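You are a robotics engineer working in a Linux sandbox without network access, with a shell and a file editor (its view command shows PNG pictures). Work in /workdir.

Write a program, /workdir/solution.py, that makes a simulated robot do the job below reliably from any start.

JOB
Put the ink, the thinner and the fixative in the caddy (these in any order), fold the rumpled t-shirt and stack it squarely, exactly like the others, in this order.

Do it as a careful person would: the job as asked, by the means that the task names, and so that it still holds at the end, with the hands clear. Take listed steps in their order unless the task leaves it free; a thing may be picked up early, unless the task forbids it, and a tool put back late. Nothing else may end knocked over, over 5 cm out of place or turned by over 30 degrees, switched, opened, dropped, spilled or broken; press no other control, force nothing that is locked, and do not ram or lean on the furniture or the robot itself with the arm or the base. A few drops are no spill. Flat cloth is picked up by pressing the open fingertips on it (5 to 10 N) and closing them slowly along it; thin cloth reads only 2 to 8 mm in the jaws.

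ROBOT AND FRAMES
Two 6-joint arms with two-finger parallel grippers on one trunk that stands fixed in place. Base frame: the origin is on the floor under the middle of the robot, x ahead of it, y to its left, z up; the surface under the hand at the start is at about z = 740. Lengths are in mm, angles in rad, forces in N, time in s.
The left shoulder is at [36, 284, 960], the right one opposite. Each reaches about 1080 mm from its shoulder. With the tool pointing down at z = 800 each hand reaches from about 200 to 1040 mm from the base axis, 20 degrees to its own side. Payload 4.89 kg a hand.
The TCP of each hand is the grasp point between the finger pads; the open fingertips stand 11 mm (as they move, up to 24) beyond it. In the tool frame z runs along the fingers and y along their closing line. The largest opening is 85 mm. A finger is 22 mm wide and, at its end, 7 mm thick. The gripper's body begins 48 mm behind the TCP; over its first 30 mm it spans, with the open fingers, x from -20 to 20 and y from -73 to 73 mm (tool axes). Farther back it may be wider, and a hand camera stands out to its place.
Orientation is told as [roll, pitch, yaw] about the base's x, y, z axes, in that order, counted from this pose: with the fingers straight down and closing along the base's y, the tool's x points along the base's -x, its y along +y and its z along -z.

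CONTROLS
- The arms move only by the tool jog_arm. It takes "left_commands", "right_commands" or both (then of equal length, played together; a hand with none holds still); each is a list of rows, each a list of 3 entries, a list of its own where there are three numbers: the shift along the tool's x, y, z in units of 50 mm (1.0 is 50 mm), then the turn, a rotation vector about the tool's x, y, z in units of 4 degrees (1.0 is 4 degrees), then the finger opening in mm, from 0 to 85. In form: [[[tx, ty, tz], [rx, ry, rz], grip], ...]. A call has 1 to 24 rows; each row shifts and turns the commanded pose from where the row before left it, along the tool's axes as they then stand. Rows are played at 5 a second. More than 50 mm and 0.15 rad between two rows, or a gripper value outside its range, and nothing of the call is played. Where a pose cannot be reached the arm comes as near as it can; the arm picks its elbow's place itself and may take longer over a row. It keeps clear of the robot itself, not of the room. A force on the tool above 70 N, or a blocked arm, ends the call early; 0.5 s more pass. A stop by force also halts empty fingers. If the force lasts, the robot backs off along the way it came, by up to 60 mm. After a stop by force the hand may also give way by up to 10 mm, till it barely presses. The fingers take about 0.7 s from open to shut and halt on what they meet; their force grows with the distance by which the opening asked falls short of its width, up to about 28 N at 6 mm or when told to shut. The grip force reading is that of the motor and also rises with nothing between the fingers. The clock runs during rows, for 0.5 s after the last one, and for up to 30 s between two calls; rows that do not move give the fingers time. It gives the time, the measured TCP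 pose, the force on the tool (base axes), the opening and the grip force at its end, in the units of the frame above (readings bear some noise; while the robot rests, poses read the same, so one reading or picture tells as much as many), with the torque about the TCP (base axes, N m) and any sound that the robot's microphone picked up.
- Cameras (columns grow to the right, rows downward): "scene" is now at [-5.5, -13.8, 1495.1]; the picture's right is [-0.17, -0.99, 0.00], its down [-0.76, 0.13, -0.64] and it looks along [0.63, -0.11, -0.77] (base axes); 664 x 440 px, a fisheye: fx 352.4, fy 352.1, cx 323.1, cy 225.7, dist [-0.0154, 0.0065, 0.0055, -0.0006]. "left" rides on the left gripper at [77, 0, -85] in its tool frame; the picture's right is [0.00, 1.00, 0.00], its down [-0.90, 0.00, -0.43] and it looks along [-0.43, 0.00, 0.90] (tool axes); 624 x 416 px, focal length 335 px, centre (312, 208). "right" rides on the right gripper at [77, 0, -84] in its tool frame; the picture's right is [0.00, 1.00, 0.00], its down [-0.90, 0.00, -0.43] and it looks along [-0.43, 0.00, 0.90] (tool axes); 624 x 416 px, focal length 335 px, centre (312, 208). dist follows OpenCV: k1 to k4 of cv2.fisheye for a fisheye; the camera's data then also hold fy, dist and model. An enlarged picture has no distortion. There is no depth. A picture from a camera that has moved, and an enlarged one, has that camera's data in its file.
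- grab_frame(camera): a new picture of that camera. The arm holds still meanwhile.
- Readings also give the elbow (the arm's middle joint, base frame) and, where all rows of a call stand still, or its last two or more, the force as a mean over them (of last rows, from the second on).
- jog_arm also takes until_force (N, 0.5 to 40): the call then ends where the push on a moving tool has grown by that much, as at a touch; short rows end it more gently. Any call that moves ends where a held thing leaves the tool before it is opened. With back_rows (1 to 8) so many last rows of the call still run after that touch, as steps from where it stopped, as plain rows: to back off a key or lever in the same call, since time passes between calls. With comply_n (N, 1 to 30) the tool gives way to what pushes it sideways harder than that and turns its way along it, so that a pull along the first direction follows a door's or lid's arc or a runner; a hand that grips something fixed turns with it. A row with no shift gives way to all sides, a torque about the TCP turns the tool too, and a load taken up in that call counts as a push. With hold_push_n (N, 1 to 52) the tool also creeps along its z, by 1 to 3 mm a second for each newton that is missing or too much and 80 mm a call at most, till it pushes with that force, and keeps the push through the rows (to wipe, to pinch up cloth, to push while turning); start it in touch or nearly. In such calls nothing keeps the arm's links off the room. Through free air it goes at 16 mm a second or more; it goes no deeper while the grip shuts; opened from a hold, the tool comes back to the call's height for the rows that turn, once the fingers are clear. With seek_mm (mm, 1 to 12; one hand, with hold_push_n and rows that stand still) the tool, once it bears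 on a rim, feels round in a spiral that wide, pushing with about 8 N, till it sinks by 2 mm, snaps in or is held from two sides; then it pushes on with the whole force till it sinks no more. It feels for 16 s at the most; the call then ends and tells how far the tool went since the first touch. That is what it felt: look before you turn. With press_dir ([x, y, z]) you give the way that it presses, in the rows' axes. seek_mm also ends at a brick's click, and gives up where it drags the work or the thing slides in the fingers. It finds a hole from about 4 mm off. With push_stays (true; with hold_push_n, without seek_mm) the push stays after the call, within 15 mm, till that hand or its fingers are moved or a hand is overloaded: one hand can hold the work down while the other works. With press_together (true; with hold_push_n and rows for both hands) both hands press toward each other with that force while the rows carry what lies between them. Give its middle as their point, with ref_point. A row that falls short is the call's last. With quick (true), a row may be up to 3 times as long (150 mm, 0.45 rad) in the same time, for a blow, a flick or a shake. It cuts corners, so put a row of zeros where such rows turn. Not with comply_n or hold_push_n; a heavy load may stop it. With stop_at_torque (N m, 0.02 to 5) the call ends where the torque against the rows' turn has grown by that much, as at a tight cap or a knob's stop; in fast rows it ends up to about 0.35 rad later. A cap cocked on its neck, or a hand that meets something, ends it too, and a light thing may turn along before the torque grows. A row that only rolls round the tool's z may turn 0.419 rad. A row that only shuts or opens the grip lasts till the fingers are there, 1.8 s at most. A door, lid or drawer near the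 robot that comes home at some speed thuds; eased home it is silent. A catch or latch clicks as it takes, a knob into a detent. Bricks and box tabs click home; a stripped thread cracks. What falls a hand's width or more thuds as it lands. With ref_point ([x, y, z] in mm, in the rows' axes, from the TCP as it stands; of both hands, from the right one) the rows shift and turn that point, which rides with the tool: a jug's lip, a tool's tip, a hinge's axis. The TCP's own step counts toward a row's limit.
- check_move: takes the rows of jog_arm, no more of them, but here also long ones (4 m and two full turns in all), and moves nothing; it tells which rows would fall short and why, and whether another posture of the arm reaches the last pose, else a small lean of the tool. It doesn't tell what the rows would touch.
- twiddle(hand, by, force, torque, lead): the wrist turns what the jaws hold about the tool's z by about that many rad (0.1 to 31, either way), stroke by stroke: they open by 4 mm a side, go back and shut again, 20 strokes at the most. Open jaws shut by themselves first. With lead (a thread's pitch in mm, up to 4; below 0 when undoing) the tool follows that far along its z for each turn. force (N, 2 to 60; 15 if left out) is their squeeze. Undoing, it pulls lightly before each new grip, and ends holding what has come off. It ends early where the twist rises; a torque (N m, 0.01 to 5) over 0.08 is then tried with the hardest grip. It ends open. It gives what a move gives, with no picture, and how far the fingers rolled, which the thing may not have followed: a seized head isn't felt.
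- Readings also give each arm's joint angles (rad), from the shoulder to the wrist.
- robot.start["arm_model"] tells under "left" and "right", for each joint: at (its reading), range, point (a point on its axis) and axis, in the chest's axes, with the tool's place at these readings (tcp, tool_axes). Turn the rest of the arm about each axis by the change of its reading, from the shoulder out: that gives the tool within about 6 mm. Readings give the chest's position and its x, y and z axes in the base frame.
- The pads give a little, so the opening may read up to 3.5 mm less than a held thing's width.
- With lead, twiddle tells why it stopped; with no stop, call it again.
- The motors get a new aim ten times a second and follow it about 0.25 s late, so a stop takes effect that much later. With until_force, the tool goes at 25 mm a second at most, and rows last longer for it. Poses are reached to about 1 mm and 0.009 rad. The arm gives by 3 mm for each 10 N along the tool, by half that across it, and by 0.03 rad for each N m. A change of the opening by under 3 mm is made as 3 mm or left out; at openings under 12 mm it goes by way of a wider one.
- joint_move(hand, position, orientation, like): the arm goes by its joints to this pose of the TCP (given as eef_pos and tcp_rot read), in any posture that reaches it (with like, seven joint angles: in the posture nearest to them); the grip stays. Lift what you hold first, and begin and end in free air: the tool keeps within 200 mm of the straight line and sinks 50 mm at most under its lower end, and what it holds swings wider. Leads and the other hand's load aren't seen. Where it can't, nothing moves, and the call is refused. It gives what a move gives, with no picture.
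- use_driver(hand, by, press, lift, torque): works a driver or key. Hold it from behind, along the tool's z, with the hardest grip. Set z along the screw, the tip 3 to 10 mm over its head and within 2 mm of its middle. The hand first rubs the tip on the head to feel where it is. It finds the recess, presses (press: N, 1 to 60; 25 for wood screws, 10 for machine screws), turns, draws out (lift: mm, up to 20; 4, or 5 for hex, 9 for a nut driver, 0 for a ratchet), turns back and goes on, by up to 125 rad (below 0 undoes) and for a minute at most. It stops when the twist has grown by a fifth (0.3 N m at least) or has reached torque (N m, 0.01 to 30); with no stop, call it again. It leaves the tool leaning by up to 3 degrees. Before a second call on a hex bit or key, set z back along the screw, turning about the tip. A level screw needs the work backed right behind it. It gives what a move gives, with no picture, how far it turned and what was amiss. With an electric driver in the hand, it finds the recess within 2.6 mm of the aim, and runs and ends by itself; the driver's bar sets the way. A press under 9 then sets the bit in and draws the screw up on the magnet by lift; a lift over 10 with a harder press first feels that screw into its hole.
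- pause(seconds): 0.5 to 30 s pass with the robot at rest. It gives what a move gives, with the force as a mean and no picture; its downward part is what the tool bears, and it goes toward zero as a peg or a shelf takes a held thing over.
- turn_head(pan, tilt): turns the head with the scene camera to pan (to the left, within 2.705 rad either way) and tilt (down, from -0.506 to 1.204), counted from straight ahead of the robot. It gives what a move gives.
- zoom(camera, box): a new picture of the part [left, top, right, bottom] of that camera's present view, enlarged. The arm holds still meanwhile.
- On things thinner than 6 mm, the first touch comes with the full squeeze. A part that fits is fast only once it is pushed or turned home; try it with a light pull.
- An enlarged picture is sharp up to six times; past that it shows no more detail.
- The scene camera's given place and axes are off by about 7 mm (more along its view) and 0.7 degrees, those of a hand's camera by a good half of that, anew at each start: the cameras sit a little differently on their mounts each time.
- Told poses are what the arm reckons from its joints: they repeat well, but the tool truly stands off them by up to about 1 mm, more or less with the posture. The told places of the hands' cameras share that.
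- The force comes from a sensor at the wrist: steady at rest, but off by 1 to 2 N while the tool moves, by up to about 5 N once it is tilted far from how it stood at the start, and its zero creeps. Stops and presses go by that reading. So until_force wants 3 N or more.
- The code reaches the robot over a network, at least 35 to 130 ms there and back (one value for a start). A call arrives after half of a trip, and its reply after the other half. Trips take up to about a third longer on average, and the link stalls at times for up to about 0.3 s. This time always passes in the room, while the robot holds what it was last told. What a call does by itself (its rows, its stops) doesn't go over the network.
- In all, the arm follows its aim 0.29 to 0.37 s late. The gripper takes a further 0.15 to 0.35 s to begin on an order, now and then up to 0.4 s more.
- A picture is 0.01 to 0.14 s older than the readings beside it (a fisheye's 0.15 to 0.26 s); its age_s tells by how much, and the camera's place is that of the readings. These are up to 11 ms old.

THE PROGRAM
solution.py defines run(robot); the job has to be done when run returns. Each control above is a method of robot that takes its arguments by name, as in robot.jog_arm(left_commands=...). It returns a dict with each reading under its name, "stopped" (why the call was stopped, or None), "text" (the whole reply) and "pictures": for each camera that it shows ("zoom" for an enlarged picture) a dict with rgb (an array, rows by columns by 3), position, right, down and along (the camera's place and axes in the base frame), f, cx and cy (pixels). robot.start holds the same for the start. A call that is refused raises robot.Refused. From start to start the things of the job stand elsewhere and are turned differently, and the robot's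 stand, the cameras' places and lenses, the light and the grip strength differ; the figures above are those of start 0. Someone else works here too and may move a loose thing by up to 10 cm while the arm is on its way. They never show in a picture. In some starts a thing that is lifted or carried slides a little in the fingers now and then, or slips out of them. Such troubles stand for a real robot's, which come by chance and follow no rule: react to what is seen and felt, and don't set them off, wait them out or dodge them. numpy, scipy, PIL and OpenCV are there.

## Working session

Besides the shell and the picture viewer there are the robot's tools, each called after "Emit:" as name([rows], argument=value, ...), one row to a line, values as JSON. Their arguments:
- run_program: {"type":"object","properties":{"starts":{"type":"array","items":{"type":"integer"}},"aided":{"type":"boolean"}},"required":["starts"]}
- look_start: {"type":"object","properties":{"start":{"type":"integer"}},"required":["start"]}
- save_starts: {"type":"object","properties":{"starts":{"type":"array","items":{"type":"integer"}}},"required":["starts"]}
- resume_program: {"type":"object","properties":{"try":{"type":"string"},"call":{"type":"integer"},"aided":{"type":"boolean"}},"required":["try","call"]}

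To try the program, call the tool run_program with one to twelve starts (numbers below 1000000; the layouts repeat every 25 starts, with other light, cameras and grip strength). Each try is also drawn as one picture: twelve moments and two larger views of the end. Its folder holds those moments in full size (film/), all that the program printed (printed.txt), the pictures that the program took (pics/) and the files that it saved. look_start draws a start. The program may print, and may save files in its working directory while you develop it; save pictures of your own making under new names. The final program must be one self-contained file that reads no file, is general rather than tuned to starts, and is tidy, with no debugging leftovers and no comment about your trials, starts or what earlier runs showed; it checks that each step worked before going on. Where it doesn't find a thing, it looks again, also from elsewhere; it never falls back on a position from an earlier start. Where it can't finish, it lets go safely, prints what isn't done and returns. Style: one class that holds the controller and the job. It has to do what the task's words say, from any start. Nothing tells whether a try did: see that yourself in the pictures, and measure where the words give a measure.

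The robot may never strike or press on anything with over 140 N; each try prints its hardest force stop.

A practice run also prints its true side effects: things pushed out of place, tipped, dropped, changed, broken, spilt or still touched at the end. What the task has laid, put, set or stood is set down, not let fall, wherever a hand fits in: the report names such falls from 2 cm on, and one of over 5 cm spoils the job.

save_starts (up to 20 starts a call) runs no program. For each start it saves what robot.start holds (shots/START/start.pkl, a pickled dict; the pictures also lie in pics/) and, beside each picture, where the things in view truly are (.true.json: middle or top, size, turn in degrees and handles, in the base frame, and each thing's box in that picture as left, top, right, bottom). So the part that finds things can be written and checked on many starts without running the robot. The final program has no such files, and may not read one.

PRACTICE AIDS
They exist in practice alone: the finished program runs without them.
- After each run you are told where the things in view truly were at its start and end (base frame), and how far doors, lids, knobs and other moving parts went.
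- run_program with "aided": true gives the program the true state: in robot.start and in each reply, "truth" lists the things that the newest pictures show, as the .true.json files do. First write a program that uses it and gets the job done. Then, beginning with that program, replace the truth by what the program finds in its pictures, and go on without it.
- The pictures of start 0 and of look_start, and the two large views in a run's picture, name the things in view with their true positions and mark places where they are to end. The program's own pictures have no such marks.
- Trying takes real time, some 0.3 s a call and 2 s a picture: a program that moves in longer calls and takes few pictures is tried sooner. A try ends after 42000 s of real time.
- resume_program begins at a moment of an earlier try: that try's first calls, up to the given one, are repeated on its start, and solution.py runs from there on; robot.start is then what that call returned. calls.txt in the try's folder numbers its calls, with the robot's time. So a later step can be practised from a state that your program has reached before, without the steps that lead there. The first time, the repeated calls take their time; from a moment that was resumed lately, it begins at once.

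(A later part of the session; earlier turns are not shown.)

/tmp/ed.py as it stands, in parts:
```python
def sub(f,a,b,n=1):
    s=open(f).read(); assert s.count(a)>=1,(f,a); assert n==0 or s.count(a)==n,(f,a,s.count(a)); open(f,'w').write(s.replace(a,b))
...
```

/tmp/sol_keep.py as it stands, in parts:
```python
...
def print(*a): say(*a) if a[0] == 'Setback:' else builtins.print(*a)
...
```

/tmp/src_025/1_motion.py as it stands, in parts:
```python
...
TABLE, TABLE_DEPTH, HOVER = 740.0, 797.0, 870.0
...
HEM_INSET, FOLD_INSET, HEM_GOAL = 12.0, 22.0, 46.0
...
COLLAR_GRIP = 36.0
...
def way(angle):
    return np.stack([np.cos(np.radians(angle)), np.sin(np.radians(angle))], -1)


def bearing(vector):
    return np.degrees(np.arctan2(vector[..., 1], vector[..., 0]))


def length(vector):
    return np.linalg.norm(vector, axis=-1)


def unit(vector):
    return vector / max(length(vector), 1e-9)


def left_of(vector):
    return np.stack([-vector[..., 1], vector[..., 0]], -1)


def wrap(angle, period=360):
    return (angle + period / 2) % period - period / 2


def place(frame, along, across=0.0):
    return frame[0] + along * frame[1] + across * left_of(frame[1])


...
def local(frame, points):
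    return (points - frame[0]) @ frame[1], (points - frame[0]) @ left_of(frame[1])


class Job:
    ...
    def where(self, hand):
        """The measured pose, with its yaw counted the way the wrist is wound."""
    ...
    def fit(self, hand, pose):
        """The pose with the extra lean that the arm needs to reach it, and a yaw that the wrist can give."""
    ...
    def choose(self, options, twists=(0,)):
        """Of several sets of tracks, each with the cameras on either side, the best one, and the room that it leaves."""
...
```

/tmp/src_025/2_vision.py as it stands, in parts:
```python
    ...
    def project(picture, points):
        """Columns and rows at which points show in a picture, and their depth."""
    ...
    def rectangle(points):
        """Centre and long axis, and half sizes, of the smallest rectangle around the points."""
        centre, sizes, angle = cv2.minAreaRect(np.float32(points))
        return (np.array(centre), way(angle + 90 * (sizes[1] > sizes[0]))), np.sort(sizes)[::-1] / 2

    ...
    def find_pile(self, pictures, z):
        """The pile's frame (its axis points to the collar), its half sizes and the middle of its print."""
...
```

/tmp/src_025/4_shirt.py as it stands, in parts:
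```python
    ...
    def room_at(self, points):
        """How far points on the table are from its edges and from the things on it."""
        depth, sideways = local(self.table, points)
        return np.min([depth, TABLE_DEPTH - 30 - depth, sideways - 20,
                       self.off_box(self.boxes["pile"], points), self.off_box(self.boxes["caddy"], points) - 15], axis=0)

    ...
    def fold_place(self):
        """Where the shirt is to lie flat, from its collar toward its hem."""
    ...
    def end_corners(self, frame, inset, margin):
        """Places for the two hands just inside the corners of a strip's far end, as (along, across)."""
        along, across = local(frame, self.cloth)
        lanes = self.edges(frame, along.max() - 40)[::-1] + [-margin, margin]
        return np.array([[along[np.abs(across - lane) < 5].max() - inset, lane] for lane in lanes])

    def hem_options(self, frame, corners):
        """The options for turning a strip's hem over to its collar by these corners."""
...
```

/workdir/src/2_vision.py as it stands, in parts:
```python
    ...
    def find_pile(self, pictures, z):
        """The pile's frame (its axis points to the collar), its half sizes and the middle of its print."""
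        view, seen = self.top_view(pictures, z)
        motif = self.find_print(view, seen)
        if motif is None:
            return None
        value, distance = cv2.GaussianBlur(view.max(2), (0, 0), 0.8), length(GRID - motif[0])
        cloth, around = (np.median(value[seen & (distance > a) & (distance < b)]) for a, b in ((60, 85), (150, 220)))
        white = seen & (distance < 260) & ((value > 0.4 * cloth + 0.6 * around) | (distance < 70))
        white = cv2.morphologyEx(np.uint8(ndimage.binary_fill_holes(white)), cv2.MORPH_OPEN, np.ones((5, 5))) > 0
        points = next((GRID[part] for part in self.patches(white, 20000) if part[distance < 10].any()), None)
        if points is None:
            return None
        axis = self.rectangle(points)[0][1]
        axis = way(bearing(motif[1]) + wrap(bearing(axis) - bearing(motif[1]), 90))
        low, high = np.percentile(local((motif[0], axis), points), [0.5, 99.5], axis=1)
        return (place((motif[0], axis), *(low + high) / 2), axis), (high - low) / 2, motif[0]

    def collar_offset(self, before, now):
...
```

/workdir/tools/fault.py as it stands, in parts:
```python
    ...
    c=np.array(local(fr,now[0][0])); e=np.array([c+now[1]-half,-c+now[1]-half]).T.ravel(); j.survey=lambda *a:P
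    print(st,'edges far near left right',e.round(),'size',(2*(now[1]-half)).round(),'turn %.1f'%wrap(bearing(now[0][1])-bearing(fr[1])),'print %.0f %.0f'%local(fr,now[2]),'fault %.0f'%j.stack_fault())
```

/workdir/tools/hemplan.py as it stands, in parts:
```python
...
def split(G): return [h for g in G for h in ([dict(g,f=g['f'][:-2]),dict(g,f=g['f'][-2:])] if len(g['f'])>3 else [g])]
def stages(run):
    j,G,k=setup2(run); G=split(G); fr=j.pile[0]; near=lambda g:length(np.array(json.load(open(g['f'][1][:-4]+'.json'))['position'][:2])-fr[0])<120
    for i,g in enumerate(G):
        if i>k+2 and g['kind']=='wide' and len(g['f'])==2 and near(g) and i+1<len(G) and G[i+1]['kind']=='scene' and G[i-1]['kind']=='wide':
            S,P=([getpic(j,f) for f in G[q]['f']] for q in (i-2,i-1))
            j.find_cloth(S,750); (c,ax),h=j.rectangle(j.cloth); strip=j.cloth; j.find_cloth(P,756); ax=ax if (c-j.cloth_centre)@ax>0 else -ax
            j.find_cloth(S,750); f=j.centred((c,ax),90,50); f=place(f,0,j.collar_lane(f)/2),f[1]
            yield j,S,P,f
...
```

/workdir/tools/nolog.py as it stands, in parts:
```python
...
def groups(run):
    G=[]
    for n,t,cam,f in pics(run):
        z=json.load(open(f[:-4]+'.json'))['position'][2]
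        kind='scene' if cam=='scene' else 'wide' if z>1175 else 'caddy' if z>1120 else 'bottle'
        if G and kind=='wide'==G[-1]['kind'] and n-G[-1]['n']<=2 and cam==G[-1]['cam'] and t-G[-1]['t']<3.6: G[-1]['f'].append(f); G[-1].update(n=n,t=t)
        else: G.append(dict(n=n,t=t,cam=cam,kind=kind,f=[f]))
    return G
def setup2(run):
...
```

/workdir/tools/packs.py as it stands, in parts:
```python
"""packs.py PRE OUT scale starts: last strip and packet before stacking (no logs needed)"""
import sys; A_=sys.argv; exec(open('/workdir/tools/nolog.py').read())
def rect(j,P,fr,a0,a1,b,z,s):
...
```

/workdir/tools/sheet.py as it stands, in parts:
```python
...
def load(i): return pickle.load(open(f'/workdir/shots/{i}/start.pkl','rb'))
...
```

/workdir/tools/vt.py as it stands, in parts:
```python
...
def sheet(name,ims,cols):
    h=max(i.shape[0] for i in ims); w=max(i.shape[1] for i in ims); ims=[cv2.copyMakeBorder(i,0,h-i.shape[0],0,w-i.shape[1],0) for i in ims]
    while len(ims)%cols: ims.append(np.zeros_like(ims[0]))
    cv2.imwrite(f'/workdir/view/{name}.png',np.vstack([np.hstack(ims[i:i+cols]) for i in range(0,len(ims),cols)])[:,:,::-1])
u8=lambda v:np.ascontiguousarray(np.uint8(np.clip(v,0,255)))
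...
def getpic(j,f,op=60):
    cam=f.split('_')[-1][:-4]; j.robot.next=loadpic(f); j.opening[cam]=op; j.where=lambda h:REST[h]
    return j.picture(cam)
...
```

```bash
cd /workdir && cat > /tmp/ease.py <<'EOF'
import sys; R_=sys.argv[1:]; sys.argv=sys.argv[:1]; exec(open('/workdir/tools/hemplan.py').read())
for run in R_:
    for j,S,P,frame in stages(run):
        print(run,frame[0].round(),round(bearing(frame[1])),'fold_place',[np.round(x,2) for x in j.fold_place()],'table',j.table)
        corners=j.end_corners(frame,HEM_INSET,20)
        for distance,turn in [(0,0)]+[(d,t) for d in (45,80,115) for t in (0,-18,18,-36,36)]:
            shift=-distance*way(bearing(frame[1])+turn)
            axis = unit(place(frame, 280) - place(frame, COLLAR_GRIP) - shift)
            moved = place(frame, COLLAR_GRIP) + shift - COLLAR_GRIP * axis, axis
            tracks, room = j.choose(j.hem_options(moved, corners))
            lean = max(length(j.fit(hand, track[0])[3:5]) for hand, track in tracks.items())
            overhang = -j.room_at(place(moved, *np.array(local(frame, j.outline))[..., None])).min()
            tw=[round(wrap(t[0][5]-bearing(axis)-90,180)) for t in tracks.values()]
            effort = 3 * shift.any() + 0.03 * length(shift) + 0.03 * abs(shift @ left_of(frame[1]))
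            print('  ',distance,turn,'lean %.0f room %.0f over %.0f'%(lean,room,overhang),'twist',tw,'hard %.1f'%(max(lean - 29, 0) + max(20 - room, 0) + 0.5 * max(overhang + 14, 0) + effort),flush=True)
EOF
(python3 /tmp/ease.py 026_start477 > /tmp/h1.txt 2>&1 & python3 /tmp/ease.py 024_start452 024_start377 > /tmp/h2.txt 2>&1; wait); cat /tmp/h1.txt /tmp/h2.txt
```

```text
026_start477 [679. 346.] -51 fold_place [array([690., 364.]), array([ 0.6, -0.8])] table (array([281.2,   8.4]), array([ 0.7, -0.7]))
   0 0 lean 29 room 39 over -38 twist [81, 1] hard 0.0
   45 0 lean 22 room 25 over 7 twist [65, 0] hard 14.8
   45 -18 lean 22 room 27 over 6 twist [70, 0] hard 14.6
   45 18 lean 30 room 37 over 4 twist [55, 0] hard 14.6
   45 -36 lean 22 room 28 over 0 twist [75, 0] hard 12.3
   45 36 lean 30 room 38 over -4 twist [55, 0] hard 11.3
   80 0 lean 22 room 43 over 42 twist [44, -1] hard 33.3
   80 -18 lean 22 room 42 over 39 twist [55, 0] hard 32.7
   80 18 lean 22 room 39 over 36 twist [44, -1] hard 31.4
   80 -36 lean 22 room 18 over 29 twist [65, 0] hard 30.8
   80 36 lean 22 room 33 over 25 twist [39, -1] hard 26.4
   115 0 lean 22 room 37 over 77 twist [24, -1] hard 51.7
   115 -18 lean 22 room 23 over 72 twist [34, -1] hard 50.7
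   115 18 lean 22 room 51 over 69 twist [19, -1] hard 49.2
   115 -36 lean 14 room 22 over 57 twist [49, -1] hard 44.1
   115 36 lean 22 room 40 over 58 twist [19, -1] hard 44.4
024_start452 [638. 290.] -25 fold_place [array([620., 252.]), array([ 0.9, -0.3])] table (array([277.1,   3.7]), array([ 0.7, -0.7]))
   0 0 lean 33 room 29 over -36 twist [65, -15] hard 3.9
   45 0 lean 25 room 31 over 7 twist [45, -10] hard 14.7
   45 -18 lean 25 room 31 over 8 twist [50, -10] hard 15.6
   45 18 lean 27 room 31 over 2 twist [45, -10] hard 12.7
   45 -36 lean 25 room 32 over 4 twist [60, -10] hard 14.2
   45 36 lean 32 room 33 over -7 twist [35, -10] hard 11.7
   80 0 lean 22 room 37 over 40 twist [30, -10] hard 32.3
   80 -18 lean 22 room 31 over 42 twist [35, -10] hard 33.9
   80 18 lean 23 room 38 over 31 twist [25, -10] hard 28.5
   80 -36 lean 22 room 37 over 35 twist [50, -10] hard 31.5
   80 36 lean 26 room 32 over 15 twist [19, -11] hard 21.3
   115 0 lean 22 room 34 over 73 twist [5, -10] hard 49.8
   115 -18 lean 22 room 38 over 76 twist [15, -10] hard 52.3
   115 18 lean 22 room 31 over 59 twist [-1, -11] hard 44.1
   115 -36 lean 22 room 46 over 67 twist [30, -10] hard 49.0
   115 36 lean 22 room 31 over 36 twist [-1, -11] hard 33.5
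024_start377 [598. 298.] -26 fold_place [array([620., 252.]), array([ 0.9, -0.3])] table (array([279.3,   4.2]), array([ 0.7, -0.7]))
   0 0 lean 30 room 32 over -6 twist [51, -9] hard 4.6
   45 0 lean 23 room 37 over 36 twist [31, -4] hard 29.4
   45 -18 lean 22 room 37 over 37 twist [36, -4] hard 30.2
   45 18 lean 25 room 37 over 32 twist [26, -4] hard 27.6
   45 -36 lean 22 room 30 over 33 twist [41, -4] hard 28.8
   45 36 lean 27 room 37 over 23 twist [25, -5] hard 23.8
   80 0 lean 22 room 38 over 69 twist [11, -4] hard 47.0
   80 -18 lean 22 room 42 over 71 twist [16, -4] hard 48.5
   80 18 lean 22 room 37 over 61 twist [5, -5] hard 43.4
   80 -36 lean 22 room 39 over 64 twist [26, -4] hard 46.1
   80 36 lean 25 room 36 over 45 twist [5, -5] hard 36.5
   115 0 lean 22 room 51 over 102 twist [-4, -4] hard 64.5
   115 -18 lean 22 room 53 over 105 twist [1, -4] hard 66.9
   115 18 lean 22 room 38 over 89 twist [-4, -4] hard 59.1
   115 -36 lean 22 room 53 over 96 twist [11, -4] hard 63.5
   115 36 lean 22 room 37 over 67 twist [-5, -5] hard 48.9
024_start377 [633. 338.] -31 fold_place [array([620., 252.]), array([ 0.9, -0.3])] table (array([279.3,   4.2]), array([ 0.7, -0.7]))
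   0 0 lean 36 room 38 over -6 twist [52, 2] hard 10.8
   45 0 lean 27 room 35 over 38 twist [42, 2] hard 30.2
   45 -18 lean 25 room 46 over 38 twist [47, 2] hard 30.7
   45 18 lean 29 room 30 over 35 twist [37, -3] hard 29.1
   45 -36 lean 24 room 48 over 34 twist [52, 2] hard 29.0
   45 36 lean 32 room 32 over 29 twist [36, -9] hard 29.2
   80 0 lean 23 room 43 over 72 twist [21, 1] hard 48.2
   80 -18 lean 22 room 45 over 72 twist [27, 2] hard 49.2
   80 18 lean 25 room 30 over 66 twist [16, 1] hard 46.3
   80 -36 lean 22 room 45 over 65 twist [42, 2] hard 46.2
   80 36 lean 29 room 37 over 55 twist [16, -4] hard 41.5
   115 0 lean 22 room 53 over 106 twist [1, 1] hard 66.2
   115 -18 lean 22 room 53 over 107 twist [12, 2] hard 67.8
   115 18 lean 22 room 49 over 98 twist [1, 1] hard 63.4
   115 -36 lean 22 room 43 over 96 twist [27, 2] hard 63.5
   115 36 lean 26 room 31 over 81 twist [1, 1] hard 56.1
```

```bash
cd /workdir && grep -n "find_pile\|self.pile\b" src/*.py && cat > /tmp/e1.py <<'EOF'
exec(open('/tmp/ed.py').read())
sub(V,'''        """The pile's frame (its axis points to the collar), its half sizes and the middle of its print."""''',
'''        """The pile's frame (its axis points to the collar), its half sizes, its print's middle, and how far it juts."""''')
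sub(V,'''        low, high = np.percentile(local((motif[0], axis), points), [0.5, 99.5], axis=1)
        return (place((motif[0], axis), *(low + high) / 2), axis), (high - low) / 2, motif[0]
''','''        spots = np.transpose(local((motif[0], axis), points))
        low, near, far, high = np.percentile(spots, [0.5, 5, 95, 99.5], axis=0)
        jut = (np.abs(spots - (near + far) / 2) - (far - near) / 1.8).max()
        return (place((motif[0], axis), *(low + high) / 2), axis), (high - low) / 2, motif[0], jut
''')
EOF
python3 /tmp/e1.py; sed -n 1,60p src/3_bottles.py
```

```text
src/1_motion.py:96:        self.table = self.pile = None
src/2_vision.py:137:    def find_pile(self, pictures, z):
src/2_vision.py:168:        pile = self.pile[0]
src/3_bottles.py:6:                pile = self.find_pile(pictures, TABLE + 35)
src/3_bottles.py:23:            pile = self.find_pile(pictures, TABLE + 37)
src/3_bottles.py:25:                self.pile = pile
src/4_shirt.py:617:        pile, top, hang = self.pile[0], TABLE + 40, end - 25
src/4_shirt.py:656:            lean = self.pose((0, 0), 0, 0, 0, 22 * left_of(self.pile[0][1]))
src/4_shirt.py:664:        frame, half, motif = self.pile
src/4_shirt.py:665:        now = self.find_pile(self.survey(frame[0], 450, NARROW), TABLE + 58)
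src/4_shirt.py:674:        frame = self.pile[0]
    def find_things(self, first_pan=0):
        """Finds the pile, the table's edges and the caddy from the head; gives the pictures that show them."""
        for pan in np.roll(PANS, -first_pan):
            pictures = self.overview(float(pan))
            if self.table is None:
                pile = self.find_pile(pictures, TABLE + 35)
                if pile is None:
                    continue
                self.boxes["pile"] = pile[0], pile[1] + 8, TABLE + 45
                self.find_table(pictures)
            caddy = self.find_caddy(pictures)
            if caddy is not None:
                self.boxes.update(caddy)
                return pictures
        raise RuntimeError("the pile or the caddy is not in sight")

    def measure_pile(self):
        """Measures the pile from above."""
        for _ in range(2):
            if self.table is None:
                self.find_things()
            pictures = self.survey(self.boxes["pile"][0][0], 450, NARROW)
            pile = self.find_pile(pictures, TABLE + 37)
            if pile is not None:
                self.pile = pile
                self.boxes["pile"] = pile[0], pile[1] + 8, TABLE + 45
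                self.find_table(pictures)
                return
            self.table = None
        raise RuntimeError("the pile is not in sight")

    # ---------------------------------------------------------------- the bottles

    def measure_caddy(self, hand=None):
        """Measures the caddy from above; gives the places of the bottles in it."""
        for _ in range(3):
            guess = self.boxes["caddy"][0][0]
            pictures = self.survey(guess, 420, (-90,), hand)
            caddy = self.find_caddy(pictures)
            if caddy is None:
                self.find_things()
                continue
            self.boxes.update(caddy)
            if length(self.boxes["caddy"][0][0] - guess) < 45:
                return {name: frame[0] for name, (frame, _) in self.find_bottles(pictures, stowed=True).items()}
        raise RuntimeError("the caddy is not in sight")

    def search_bottles(self):
        """Looks over the table from above, for bottles that are hidden from the head."""
        found = {}
        for along, across in itertools.product((250, 550), (220, 520)):
            for picture in self.survey(place(self.table, along, across), 450, (-250, -50)):
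                found.update(self.find_bottles([picture]))
        return found

    def stow_bottles(self):
        """Puts the bottles in the caddy one by one, until all are seen in it."""
        failures = 0
        for attempt in range(12):
            try:
```

```bash
cd /workdir && cat > tools/jut.py <<'EOF'
"""jut.py runs: jut of the pile before and of each stack as stack_fault sees it"""
import sys; exec(open('/workdir/tools/nolog.py').read())
for run in sys.argv[1:]:
    try:
        j,G,k=setup2(run); fr=j.pile[0]
    except Exception as e: print(run,'--',repr(e)[:60]); continue
    G=[h for g in G for h in ([dict(g,f=g['f'][:2]),dict(g,f=g['f'][2:])] if len(g['f'])==5 else [g])]
    out=[]
    for i,g in enumerate(G):
        if i>k+3 and g['kind']=='wide' and len(g['f'])==2 and length(np.array(json.load(open(g['f'][1][:-4]+'.json'))['position'][:2])-fr[0])<120 and G[i-1]['kind']=='scene':
            now=j.find_pile([getpic(j,f) for f in g['f']],TABLE+58); out.append(now and (g['t'],round(now[3])))
    print(run,'before %.0f'%j.pile[3],out,flush=True)
EOF
(python3 tools/jut.py $(cd runs; ls -d 026_* 024_*) > /tmp/h1.txt 2>&1 & python3 tools/jut.py $(cd runs; ls -d 022_* 023_*) > /tmp/h2.txt 2>&1; wait); cat /tmp/h1.txt /tmp/h2.txt
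```

```text
024_start377 before 9 [(448.3, 10)]
024_start380 before 10 [(342.9, 7)]
024_start386 before 6 [(342.8, 8)]
024_start390 before 7 [(351.4, 8)]
024_start396 before 14 [(391.0, 17)]
024_start398 before 11 [(368.5, 8)]
024_start402 before 10 []
024_start405 before 6 [(356.4, 8)]
024_start421 before 11 [(394.6, 11)]
024_start427 -- TypeError('cannot unpack non-iterable NoneType object')
024_start446 before 12 [(409.0, 10)]
024_start452 before 9 [(782.1, 12)]
026_start475 before 7 [(344.5, 5)]
026_start476 before 10 [(345.9, 14)]
026_start477 before 9 [(372.9, 14)]
026_start478 before 12 [(303.5, 6)]
026_start479 before 6 [(331.6, 7)]
026_start480 before 11 [(366.2, 9)]
026_start481 before 10 [(330.8, 5)]
026_start482 before 7 [(341.0, 7)]
026_start483 before 7 [(329.5, 11)]
026_start484 before 7 [(319.2, 5)]
026_start485 before 7 [(330.7, 9)]
026_start486 before 10 [(371.3, 12)]
022_start302 before 9 []
022_start305 before 12 []
022_start313 before 10 []
022_start314 before 7 []
022_start315 before 7 []
022_start316 before 6 []
022_start317 before 7 []
022_start318 before 10 []
022_start319 before 8 []
022_start320 before 6 []
022_start321 before 12 []
022_start323 before 11 []
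023_start307 before 7 [(375.5, 13)]
023_start310 before 12 [(324.6, 12)]
023_start311 before 8 [(342.8, 10)]
023_start322 before 10 [(334.0, 5)]
023_start327 before 8 []
023_start330 before 10 [(346.5, 9)]
023_start336 before 8 [(359.8, 11)]
023_start346 before 9 [(627.8, 10)]
023_start348 before 12 [(343.9, 10)]
023_start352 before 9 []
023_start355 before 12 [(353.4, 9), (681.5, 11)]
023_start371 before 9 [(416.3, 12)]
```

```bash
cd /workdir && python3 tools/ends2.py 024 a 396 377 452 421 446 398
```

```text
Traceback (most recent call last):
  File "/workdir/tools/ends2.py", line 13, in <module>
    P=[getpic(j,f) for f in G[i]['f']]; j.survey=lambda *a:P; fault=j.stack_fault()
                                                                    ~~~~~~~~~~~~~^^
  File "<string>", line 1458, in stack_fault
ValueError: too many values to unpack (expected 3)
```

```bash
cd /workdir && sed -i 's/        frame, half, motif = self.pile$/        frame, half, motif, _ = self.pile/' src/4_shirt.py && python3 tools/ends2.py 024 a 396 377 452 421 446 398
```

```text
396 t 391.0 fault 15 offsets [(-4, 19), (0, -1)]
377 t 448.3 fault 26 offsets [(-26, -20), (-3, -13), (-3, -3)]
452 t 782.1 fault 41 offsets [(-26, -21), (-26, -21), None, (-36, -6)]
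421 t 394.6 fault 13 offsets [(-24, 44), (-1, 21), (-2, 28)]
446 t 409.0 fault 10 offsets [(-4, 9)]
398 t 368.5 fault 10 offsets [(8, 14), (1, -6)]
```

View /workdir/view/a.png

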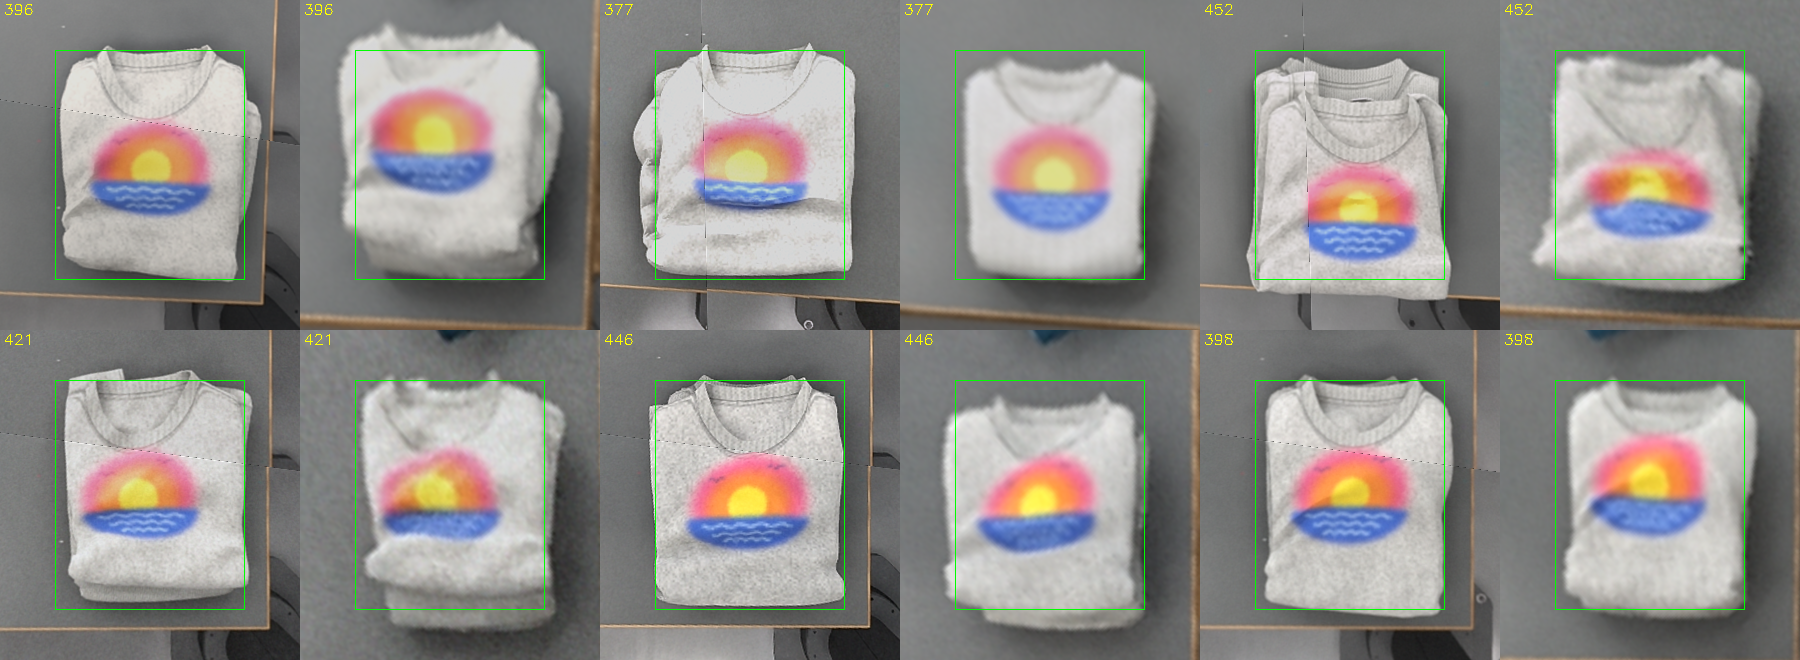

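```bash
cd /workdir && for r in runs/022_* runs/023_* runs/024_*; do python3 - $r <<'EOF'
import sys,re
L=open(sys.argv[1]+'/log.txt').read().split('\n'); out=[]; got=True
for i,l in enumerate(L):
    if l.startswith('   widths stack'):
        out.append(' W '+re.sub(r"[{}' ]|eft|ight",'',l[15:])); got=False
    if l.startswith('   collar_offset') and not got and 'None' not in l:
        out.append(' -> '+str([round(float(x)) for x in re.findall(r'-?\d+\.?\d*',l)])+';'); got=True
print(sys.argv[1][5:],*out)
EOF
done; grep -n -A22 'stack/grasp/travel' runs/024_start396/log.txt | cut -c1-220 | head -40
```

```text
022_start302  W l:5.1,r:8.2  -> [-26, 5];
022_start305  W l:6.7,r:7.2  -> [20, -13];
022_start313  W l:7.3,r:8.4  -> [-19, 12];
022_start314  W l:9.6,r:8.0  -> [0, 0];
022_start315  W l:6.7,r:7.3  -> [6, 11];
022_start316  W l:8.0,r:7.7  -> [6, 15];
022_start317  W l:6.4,r:6.4  -> [15, -21];
022_start318  W l:8.7,r:8.1  -> [-16, 20];
022_start319  W l:7.6,r:8.0  -> [-19, -20];
022_start320  W l:7.6,r:8.4  -> [16, -1];
022_start321  W l:8.0,r:8.0  -> [-7, 26];
022_start323  W l:8.1,r:7.1  -> [-41, 67];
023_start307  W l:8.0,r:8.0  -> [10, -20];
023_start310  W l:7.7,r:6.8  -> [6, -11];
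023_start311  W l:7.5,r:8.2  -> [-6, -1];
023_start322  W l:8.5,r:7.8  -> [-6, 1];
023_start327
023_start330  W l:8.0,r:7.7  -> [-4, 12];
023_start336  W l:7.2,r:7.2  -> [8, 3];
023_start346  W l:8.0,r:8.0  -> [5, 16];
023_start348  W l:7.3,r:6.9  -> [5, 16];
023_start352
023_start355  W l:8.2,r:8.2  -> [15, -26];  W l:8.2,r:6.8  -> [4, 53];
023_start371  W l:5.3,r:6.8  -> [8, 7];
024_start377  W l:6.8,r:6.8  -> [-3, 5];  W l:7.6,r:6.8  -> [4, 30];
024_start380  W l:6.4,r:7.6  -> [17, 24];
024_start386  W l:6.5,r:8.0  -> [10, -7];
024_start390  W l:8.7,r:8.0  -> [1, 38];
024_start396  W l:7.1,r:8.1  -> [-4, 26];
024_start398  W l:6.6,r:6.6  -> [8, 19];
024_start402
024_start405  W l:6.5,r:6.7  -> [-3, -12];
024_start421  W l:7.5,r:7.5  -> [-23, 49];
024_start427
024_start446  W l:6.4,r:7.2  -> [-4, 13];
024_start452  W l:7.5,r:8.1
223:183 t=358.3 r=1935 stack/grasp/travel n13  | l [ 794  203  870   -3  -18 -100] F[-0.5 -0.4 -0.8] w50.5 g0 | r [759 -14 869   3  18  81] F[-0.6 -0.2  1.7] w49.9 g0   
224-184 t=359.9 r=1948 stack/grasp/pinch n4  | l [789 165 755  -3 -18 -99] F[-0.8 -0.7  0.4] w50.5 g0 | r [766  27 755   3  18  80] F[-0.5 -0.2  2.1] w49.9 g0   
225-185 t=361.8 r=1988 stack/grasp/pinch n6  | l [ 788  161  746   -3  -18 -100] F[-0.3  2.2  5.7] w51.1 g2 | r [767  28 748   3  18  80] F[-0.7 -0.2  3. ] w49.9 g1   
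226-186 t=364.6 r=2066 stack/grasp/pinch n1  | l [788 161 748  -3 -18 -99] F[-2.2  0.2  7.8] w7.1 g22 | r [766  29 750   3  18  80] F[-2.1 -0.4  7.3] w8.4 g22   
227-187 t=365.5 r=2091 stack/grasp/pinch n1  | l [788 161 756  -3 -18 -99] F[-0.6 -0.5 -1. ] w7.1 g22 | r [766  29 757   3  18  80] F[-0.2  0.3  1.5] w8.1 g20   
228-   widths stack {'left': 7.1, 'right': 8.1}
229-188 t=369.6 r=2192 stack/carry n15  | l [ 653 -147 1025  -13  -13 -135] F[-1.5  0.4 -0.8] w6.8 g21 | r [ 558 -245 1028   13   13   45] F[ 0.1 -0.3  0.6] w7.8 g20   
230-189 t=373.0 r=2285 stack/lay_squarely/carry n13  | l [ 487   21  809  -12  -13 -135] F[-1.1 -0.9 -0.7] w7.1 g22 | r [390 -77 809  13  13  45] F[ 0.7 -0.8  1.5] w8.1 g20   
231-190 t=373.0 stack/lay_squarely/landing/picture PIC 43 scene {'own_corners': [[590, -89, 790], [509, -166, 785], [539, -47, 803], [466, -102, 798]], 'neck': [576, -144, 783], 'top_z': 836, 'lies_open': 0.24, 'centre':
232-   collar_offset ((-4.293725661957994), (26.045310747486393))
233-191 t=379.0 r=2452 stack/lay_squarely/carry n24  | l [ 505  -11  825  -13  -13 -139] F[-0.9  0.2 -0.5] w6.8 g22 | r [ 400 -102  824   13   13   40] F[ 0.5 -0.4  1.1] w7.8 g20   
234-192 t=380.1 r=2479 stack/lay_squarely/carry n2  | l [ 488    8  808  -13  -13 -139] F[-1.1 -1.1 -0.1] w7.1 g22 | r [383 -83 808  13  13  41] F[ 0.6 -0.8  1.4] w7.8 g20   
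235-193 t=380.1 stack/lay_squarely/landing/picture PIC 44 scene {'own_corners': [[590, -104, 785], [495, -184, 786], [538, -72, 802], [467, -117, 801]], 'neck': [565, -161, 783], 'top_z': 835, 'lies_open': 0.25, 'centre'
236-   collar_offset ((1.0754392417528642), (6.406155873872242))
237-194 t=382.1 r=2532 stack/brush_off/carry n4  | l [ 488    9  808    8  -34 -139] F[ 0.1 -1.7 -0.6] w6.8 g22 | r [384 -82 808  34  -8  40] F[ 0.9 -1.3  0.2] w7.8 g19   
238-195 t=383.6 r=2559 stack/brush_off n1  | l [ 488    9  808    8  -34 -140] F[ 0.4 -1.5 -0.9] w44.0 g0 | r [384 -82 808  34  -8  40] F[ 0.9 -1.7  0. ] w44.3 g0   
239-196 t=384.9 r=2576 stack/brush_off n3  | l [ 459   35  807    9  -34 -139] F[ 0.8 -1.4 -1.2] w44.0 g0 | r [355 -54 808  34  -9  41] F[ 1.2 -1.5  0.2] w44.3 g0   
240-197 t=386.2 r=2584 stack/brush_off/let_go n2  | l [ 449   79  870    9  -34 -139] F[ 1.3 -1.1 -0.6] w44.0 g0 | r [313 -44 870  34  -9  41] F[ 1.4 -1.3  0. ] w44.3 g0   
241-198 t=389.3 r=2586 stack_fault/survey/travel n12  | l [ 432  559 1082    0    0  -60] F[-0.4 -0.9 -0.5] w44.0 g0 | r [ 532 -134 1081    0    0  129] F[ 0.1  0.  -0.2] w60.5 g0   
242-199 t=389.3 stack_fault/survey/picture PIC 45 right {'own_corners': [[590, -104, 784], [495, -185, 786], [539, -74, 801], [468, -118, 801]], 'neck': [566, -162, 783], 'top_z': 820, 'lies_open': 0.28, 'centre': [477, 
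243-200 t=390.9 r=2588 stack_fault/survey/travel n4  | l [ 430  560 1080    0    0  -60] F[-0.4 -0.1 -0.3] w44.0 g0 | r [ 437  -18 1082    0    0  129] F[ 0.7 -0.4  0.2] w60.5 g0   
244-201 t=390.9 stack_fault/survey/picture PIC 46 right 
245-202 t=394.2 r=2591 find_things/overview/travel n10  | l [ 430  560 1080    0    0  -60] F[-0.5 -0.1 -0.6] w44.0 g0 | r [ 432 -450 1079    0    0   60] F[0.4 0.1 0.2] w60.5 g0   
```

```bash
cd /workdir && cp /tmp/src_025/*.py src/ && cat > tools/over.py <<'EOF'
"""over.py OUT runs: overhang of each stack on its four sides, with pictures"""
import sys; exec(open('/workdir/tools/nolog.py').read())
import pickle
def fine(j,P,fr,z,s=1.0):
    a,b=np.arange(150,-150,-s),np.arange(135,-135,-s)
    Q=place(fr,a[:,None,None],b[None,:,None]); Q=np.dstack([Q,np.full(Q.shape[:2],z)]); im=np.zeros(Q.shape,np.float32); best=np.full(Q.shape[:2],1e9)
    for p in P:
        c,r,_=j.project(p,Q); ok=cv2.remap(p['free'],c,r,cv2.INTER_NEAREST)>0; d=np.where(ok,length(Q[...,:2]-p['position'][:2]),1e9); t=d<best; im[t]=cv2.remap(np.float32(p['rgb']),c,r,cv2.INTER_CUBIC)[t]; best=np.minimum(best,d)
    im=u8(im*215/np.percentile(im,95)); cv2.rectangle(im,(int((135-94.5)/s),int((150-114.5)/s)),(int((135+94.5)/s),int((150+114.5)/s)),(0,255,0)); return im
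ims=[]
for run in sys.argv[2:]:
    try: j,G,k=setup2(run); fr,half,motif=j.pile
    except Exception as e: continue
    G=[h for g in G for h in ([dict(g,f=g['f'][:2]),dict(g,f=g['f'][2:])] if len(g['f'])==5 else [g])]
    for i,g in enumerate(G):
        if i>k+3 and g['kind']=='wide' and len(g['f'])==2 and length(np.array(json.load(open(g['f'][1][:-4]+'.json'))['position'][:2])-fr[0])<120 and G[i-1]['kind']=='scene':
            P=[getpic(j,f) for f in g['f']]; now=j.find_pile(P,TABLE+58)
            if not now: continue
            c=np.array(local(fr,now[0][0])); gr=now[1]-half; turn=wrap(bearing(now[0][1])-bearing(fr[1])); pr=np.array(local((motif+4*fr[1],fr[1]),now[2]))
            print(run,'t%d'%g['t'],'half',half.round(),'over collar %.0f fold %.0f left %.0f right %.0f'%(gr[0]+c[0],gr[0]-c[0],gr[1]+c[1],gr[1]-c[1]),'growth',(2*gr).round(),'turn %.1f'%turn,'print',pr.round(),flush=True)
            im=fine(j,P,fr,792); cv2.putText(im,run[-3:],(3,14),0,.5,(255,255,0)); ims.append(im)
pickle.dump(ims,open(f'/tmp/{sys.argv[1]}.pk','wb'))
EOF
(python3 tools/over.py o1 $(cd runs; ls -d 026_* 024_start3*) > /tmp/h1.txt 2>&1 & python3 tools/over.py o2 $(cd runs; ls -d 024_start4* 023_*) > /tmp/h2.txt 2>&1; wait); cat /tmp/h1.txt /tmp/h2.txt; python3 - <<'EOF'
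exec(open('/workdir/tools/vt.py').read())
import pickle
sheet('a',sum([pickle.load(open(f'/tmp/{o}.pk','rb')) for o in('o1','o2')],[]),7)
EOF
```

```text
024_start377 t448 half [106.  91.] over collar 5 fold -0 left 19 right 11 growth [ 4. 30.] turn 0.9 print [8. 0.]
024_start380 t342 half [106.  87.] over collar 3 fold 20 left 1 right -5 growth [24. -3.] turn 0.7 print [3. 7.]
024_start386 t342 half [103.  86.] over collar -2 fold 14 left 6 right -4 growth [12.  2.] turn 0.0 print [ 4. 10.]
024_start390 t351 half [102.  87.] over collar 5 fold 5 left 3 right 0 growth [10.  4.] turn -4.8 print [ 6. 19.]
024_start396 t391 half [108.  86.] over collar 6 fold -1 left 1 right 15 growth [ 5. 17.] turn -2.3 print [ 6. -2.]
024_start398 t368 half [106.  87.] over collar 4 fold 10 left -4 right 9 growth [13.  5.] turn -1.5 print [ 7. -1.]
026_start475 t344 half [103.  87.] over collar 1 fold 13 left 7 right -8 growth [14. -1.] turn 2.1 print [ 0. -1.]
026_start476 t345 half [107.  89.] over collar 1 fold 8 left 12 right -10 growth [8. 2.] turn 1.3 print [2. 9.]
026_start477 t372 half [106.  91.] over collar 6 fold -17 left 14 right -1 growth [-11.  13.] turn -6.8 print [4. 1.]
026_start478 t303 half [105.  88.] over collar 0 fold -4 left 0 right -0 growth [-4.  0.] turn 0.0 print [ 7. -8.]
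026_start479 t331 half [105.  88.] over collar 11 fold 0 left 4 right 1 growth [11.  5.] turn -0.9 print [12.  6.]
026_start480 t366 half [105.  87.] over collar 1 fold 4 left 2 right -3 growth [ 4. -2.] turn 1.0 print [-3. -3.]
026_start481 t330 half [105.  87.] over collar 2 fold 2 left 4 right -2 growth [4. 2.] turn 0.0 print [1. 2.]
026_start482 t341 half [104.  87.] over collar -1 fold 13 left 7 right 0 growth [13.  7.] turn 1.0 print [ 2. 11.]
026_start483 t329 half [104.  87.] over collar 12 fold -3 left 5 right 15 growth [ 9. 20.] turn -2.1 print [10.  5.]
026_start484 t319 half [107.  88.] over collar 5 fold 7 left 9 right -9 growth [13.  0.] turn -1.2 print [ 5. 12.]
026_start485 t330 half [104.  88.] over collar 10 fold -4 left 13 right -8 growth [6. 6.] turn 3.6 print [ 9. -3.]
026_start486 t371 half [106.  88.] over collar -0 fold -1 left -4 right 5 growth [-1.  1.] turn -2.5 print [3. 7.]
023_start307 t375 half [102.  87.] over collar 1 fold 10 left 10 right 15 growth [11. 25.] turn 1.7 print [4. 8.]
023_start310 t324 half [105.  86.] over collar 9 fold -0 left 10 right -0 growth [ 9. 10.] turn -3.6 print [12. -4.]
023_start311 t342 half [103.  87.] over collar 1 fold 3 left 1 right -9 growth [ 4. -8.] turn -1.0 print [-1.  3.]
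023_start322 t334 half [105.  87.] over collar -6 fold 7 left 0 right 1 growth [1. 2.] turn 6.7 print [-2. -5.]
023_start330 t346 half [104.  86.] over collar -4 fold 5 left 1 right -10 growth [ 0. -8.] turn 0.2 print [-5.  0.]
023_start336 t359 half [105.  88.] over collar 14 fold -6 left 6 right -4 growth [9. 2.] turn 0.0 print [14.  7.]
023_start346 t627 half [108.  88.] over collar 9 fold 4 left 8 right 26 growth [12. 34.] turn 2.1 print [  9. -12.]
023_start348 t343 half [108.  86.] over collar 3 fold 2 left -3 right 10 growth [5. 7.] turn -2.1 print [ 5. -2.]
023_start355 t353 half [105.  88.] over collar -2 fold 16 left 28 right -16 growth [14. 12.] turn 0.0 print [ 2. 11.]
023_start355 t681 half [105.  88.] over collar -6 fold 12 left -8 right 23 growth [ 6. 15.] turn -4.2 print [7. 4.]
023_start371 t416 half [109.  87.] over collar 10 fold -1 left 5 right 22 growth [ 9. 27.] turn 2.7 print [15. -1.]
024_start405 t356 half [104.  89.] over collar 4 fold 24 left -2 right 6 growth [28.  4.] turn 0.0 print [ -0. -19.]
024_start421 t394 half [107.  87.] over collar 13 fold -16 left -4 right 8 growth [-3.  4.] turn 0.0 print [ 9. 10.]
024_start446 t409 half [107.  87.] over collar 4 fold 1 left 10 right 2 growth [ 4. 12.] turn 1.1 print [-1.  2.]
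024_start452 t782 half [105.  91.] over collar -8 fold 22 left 5 right 7 growth [14. 12.] turn -2.2 print [-41.  -9.]
```

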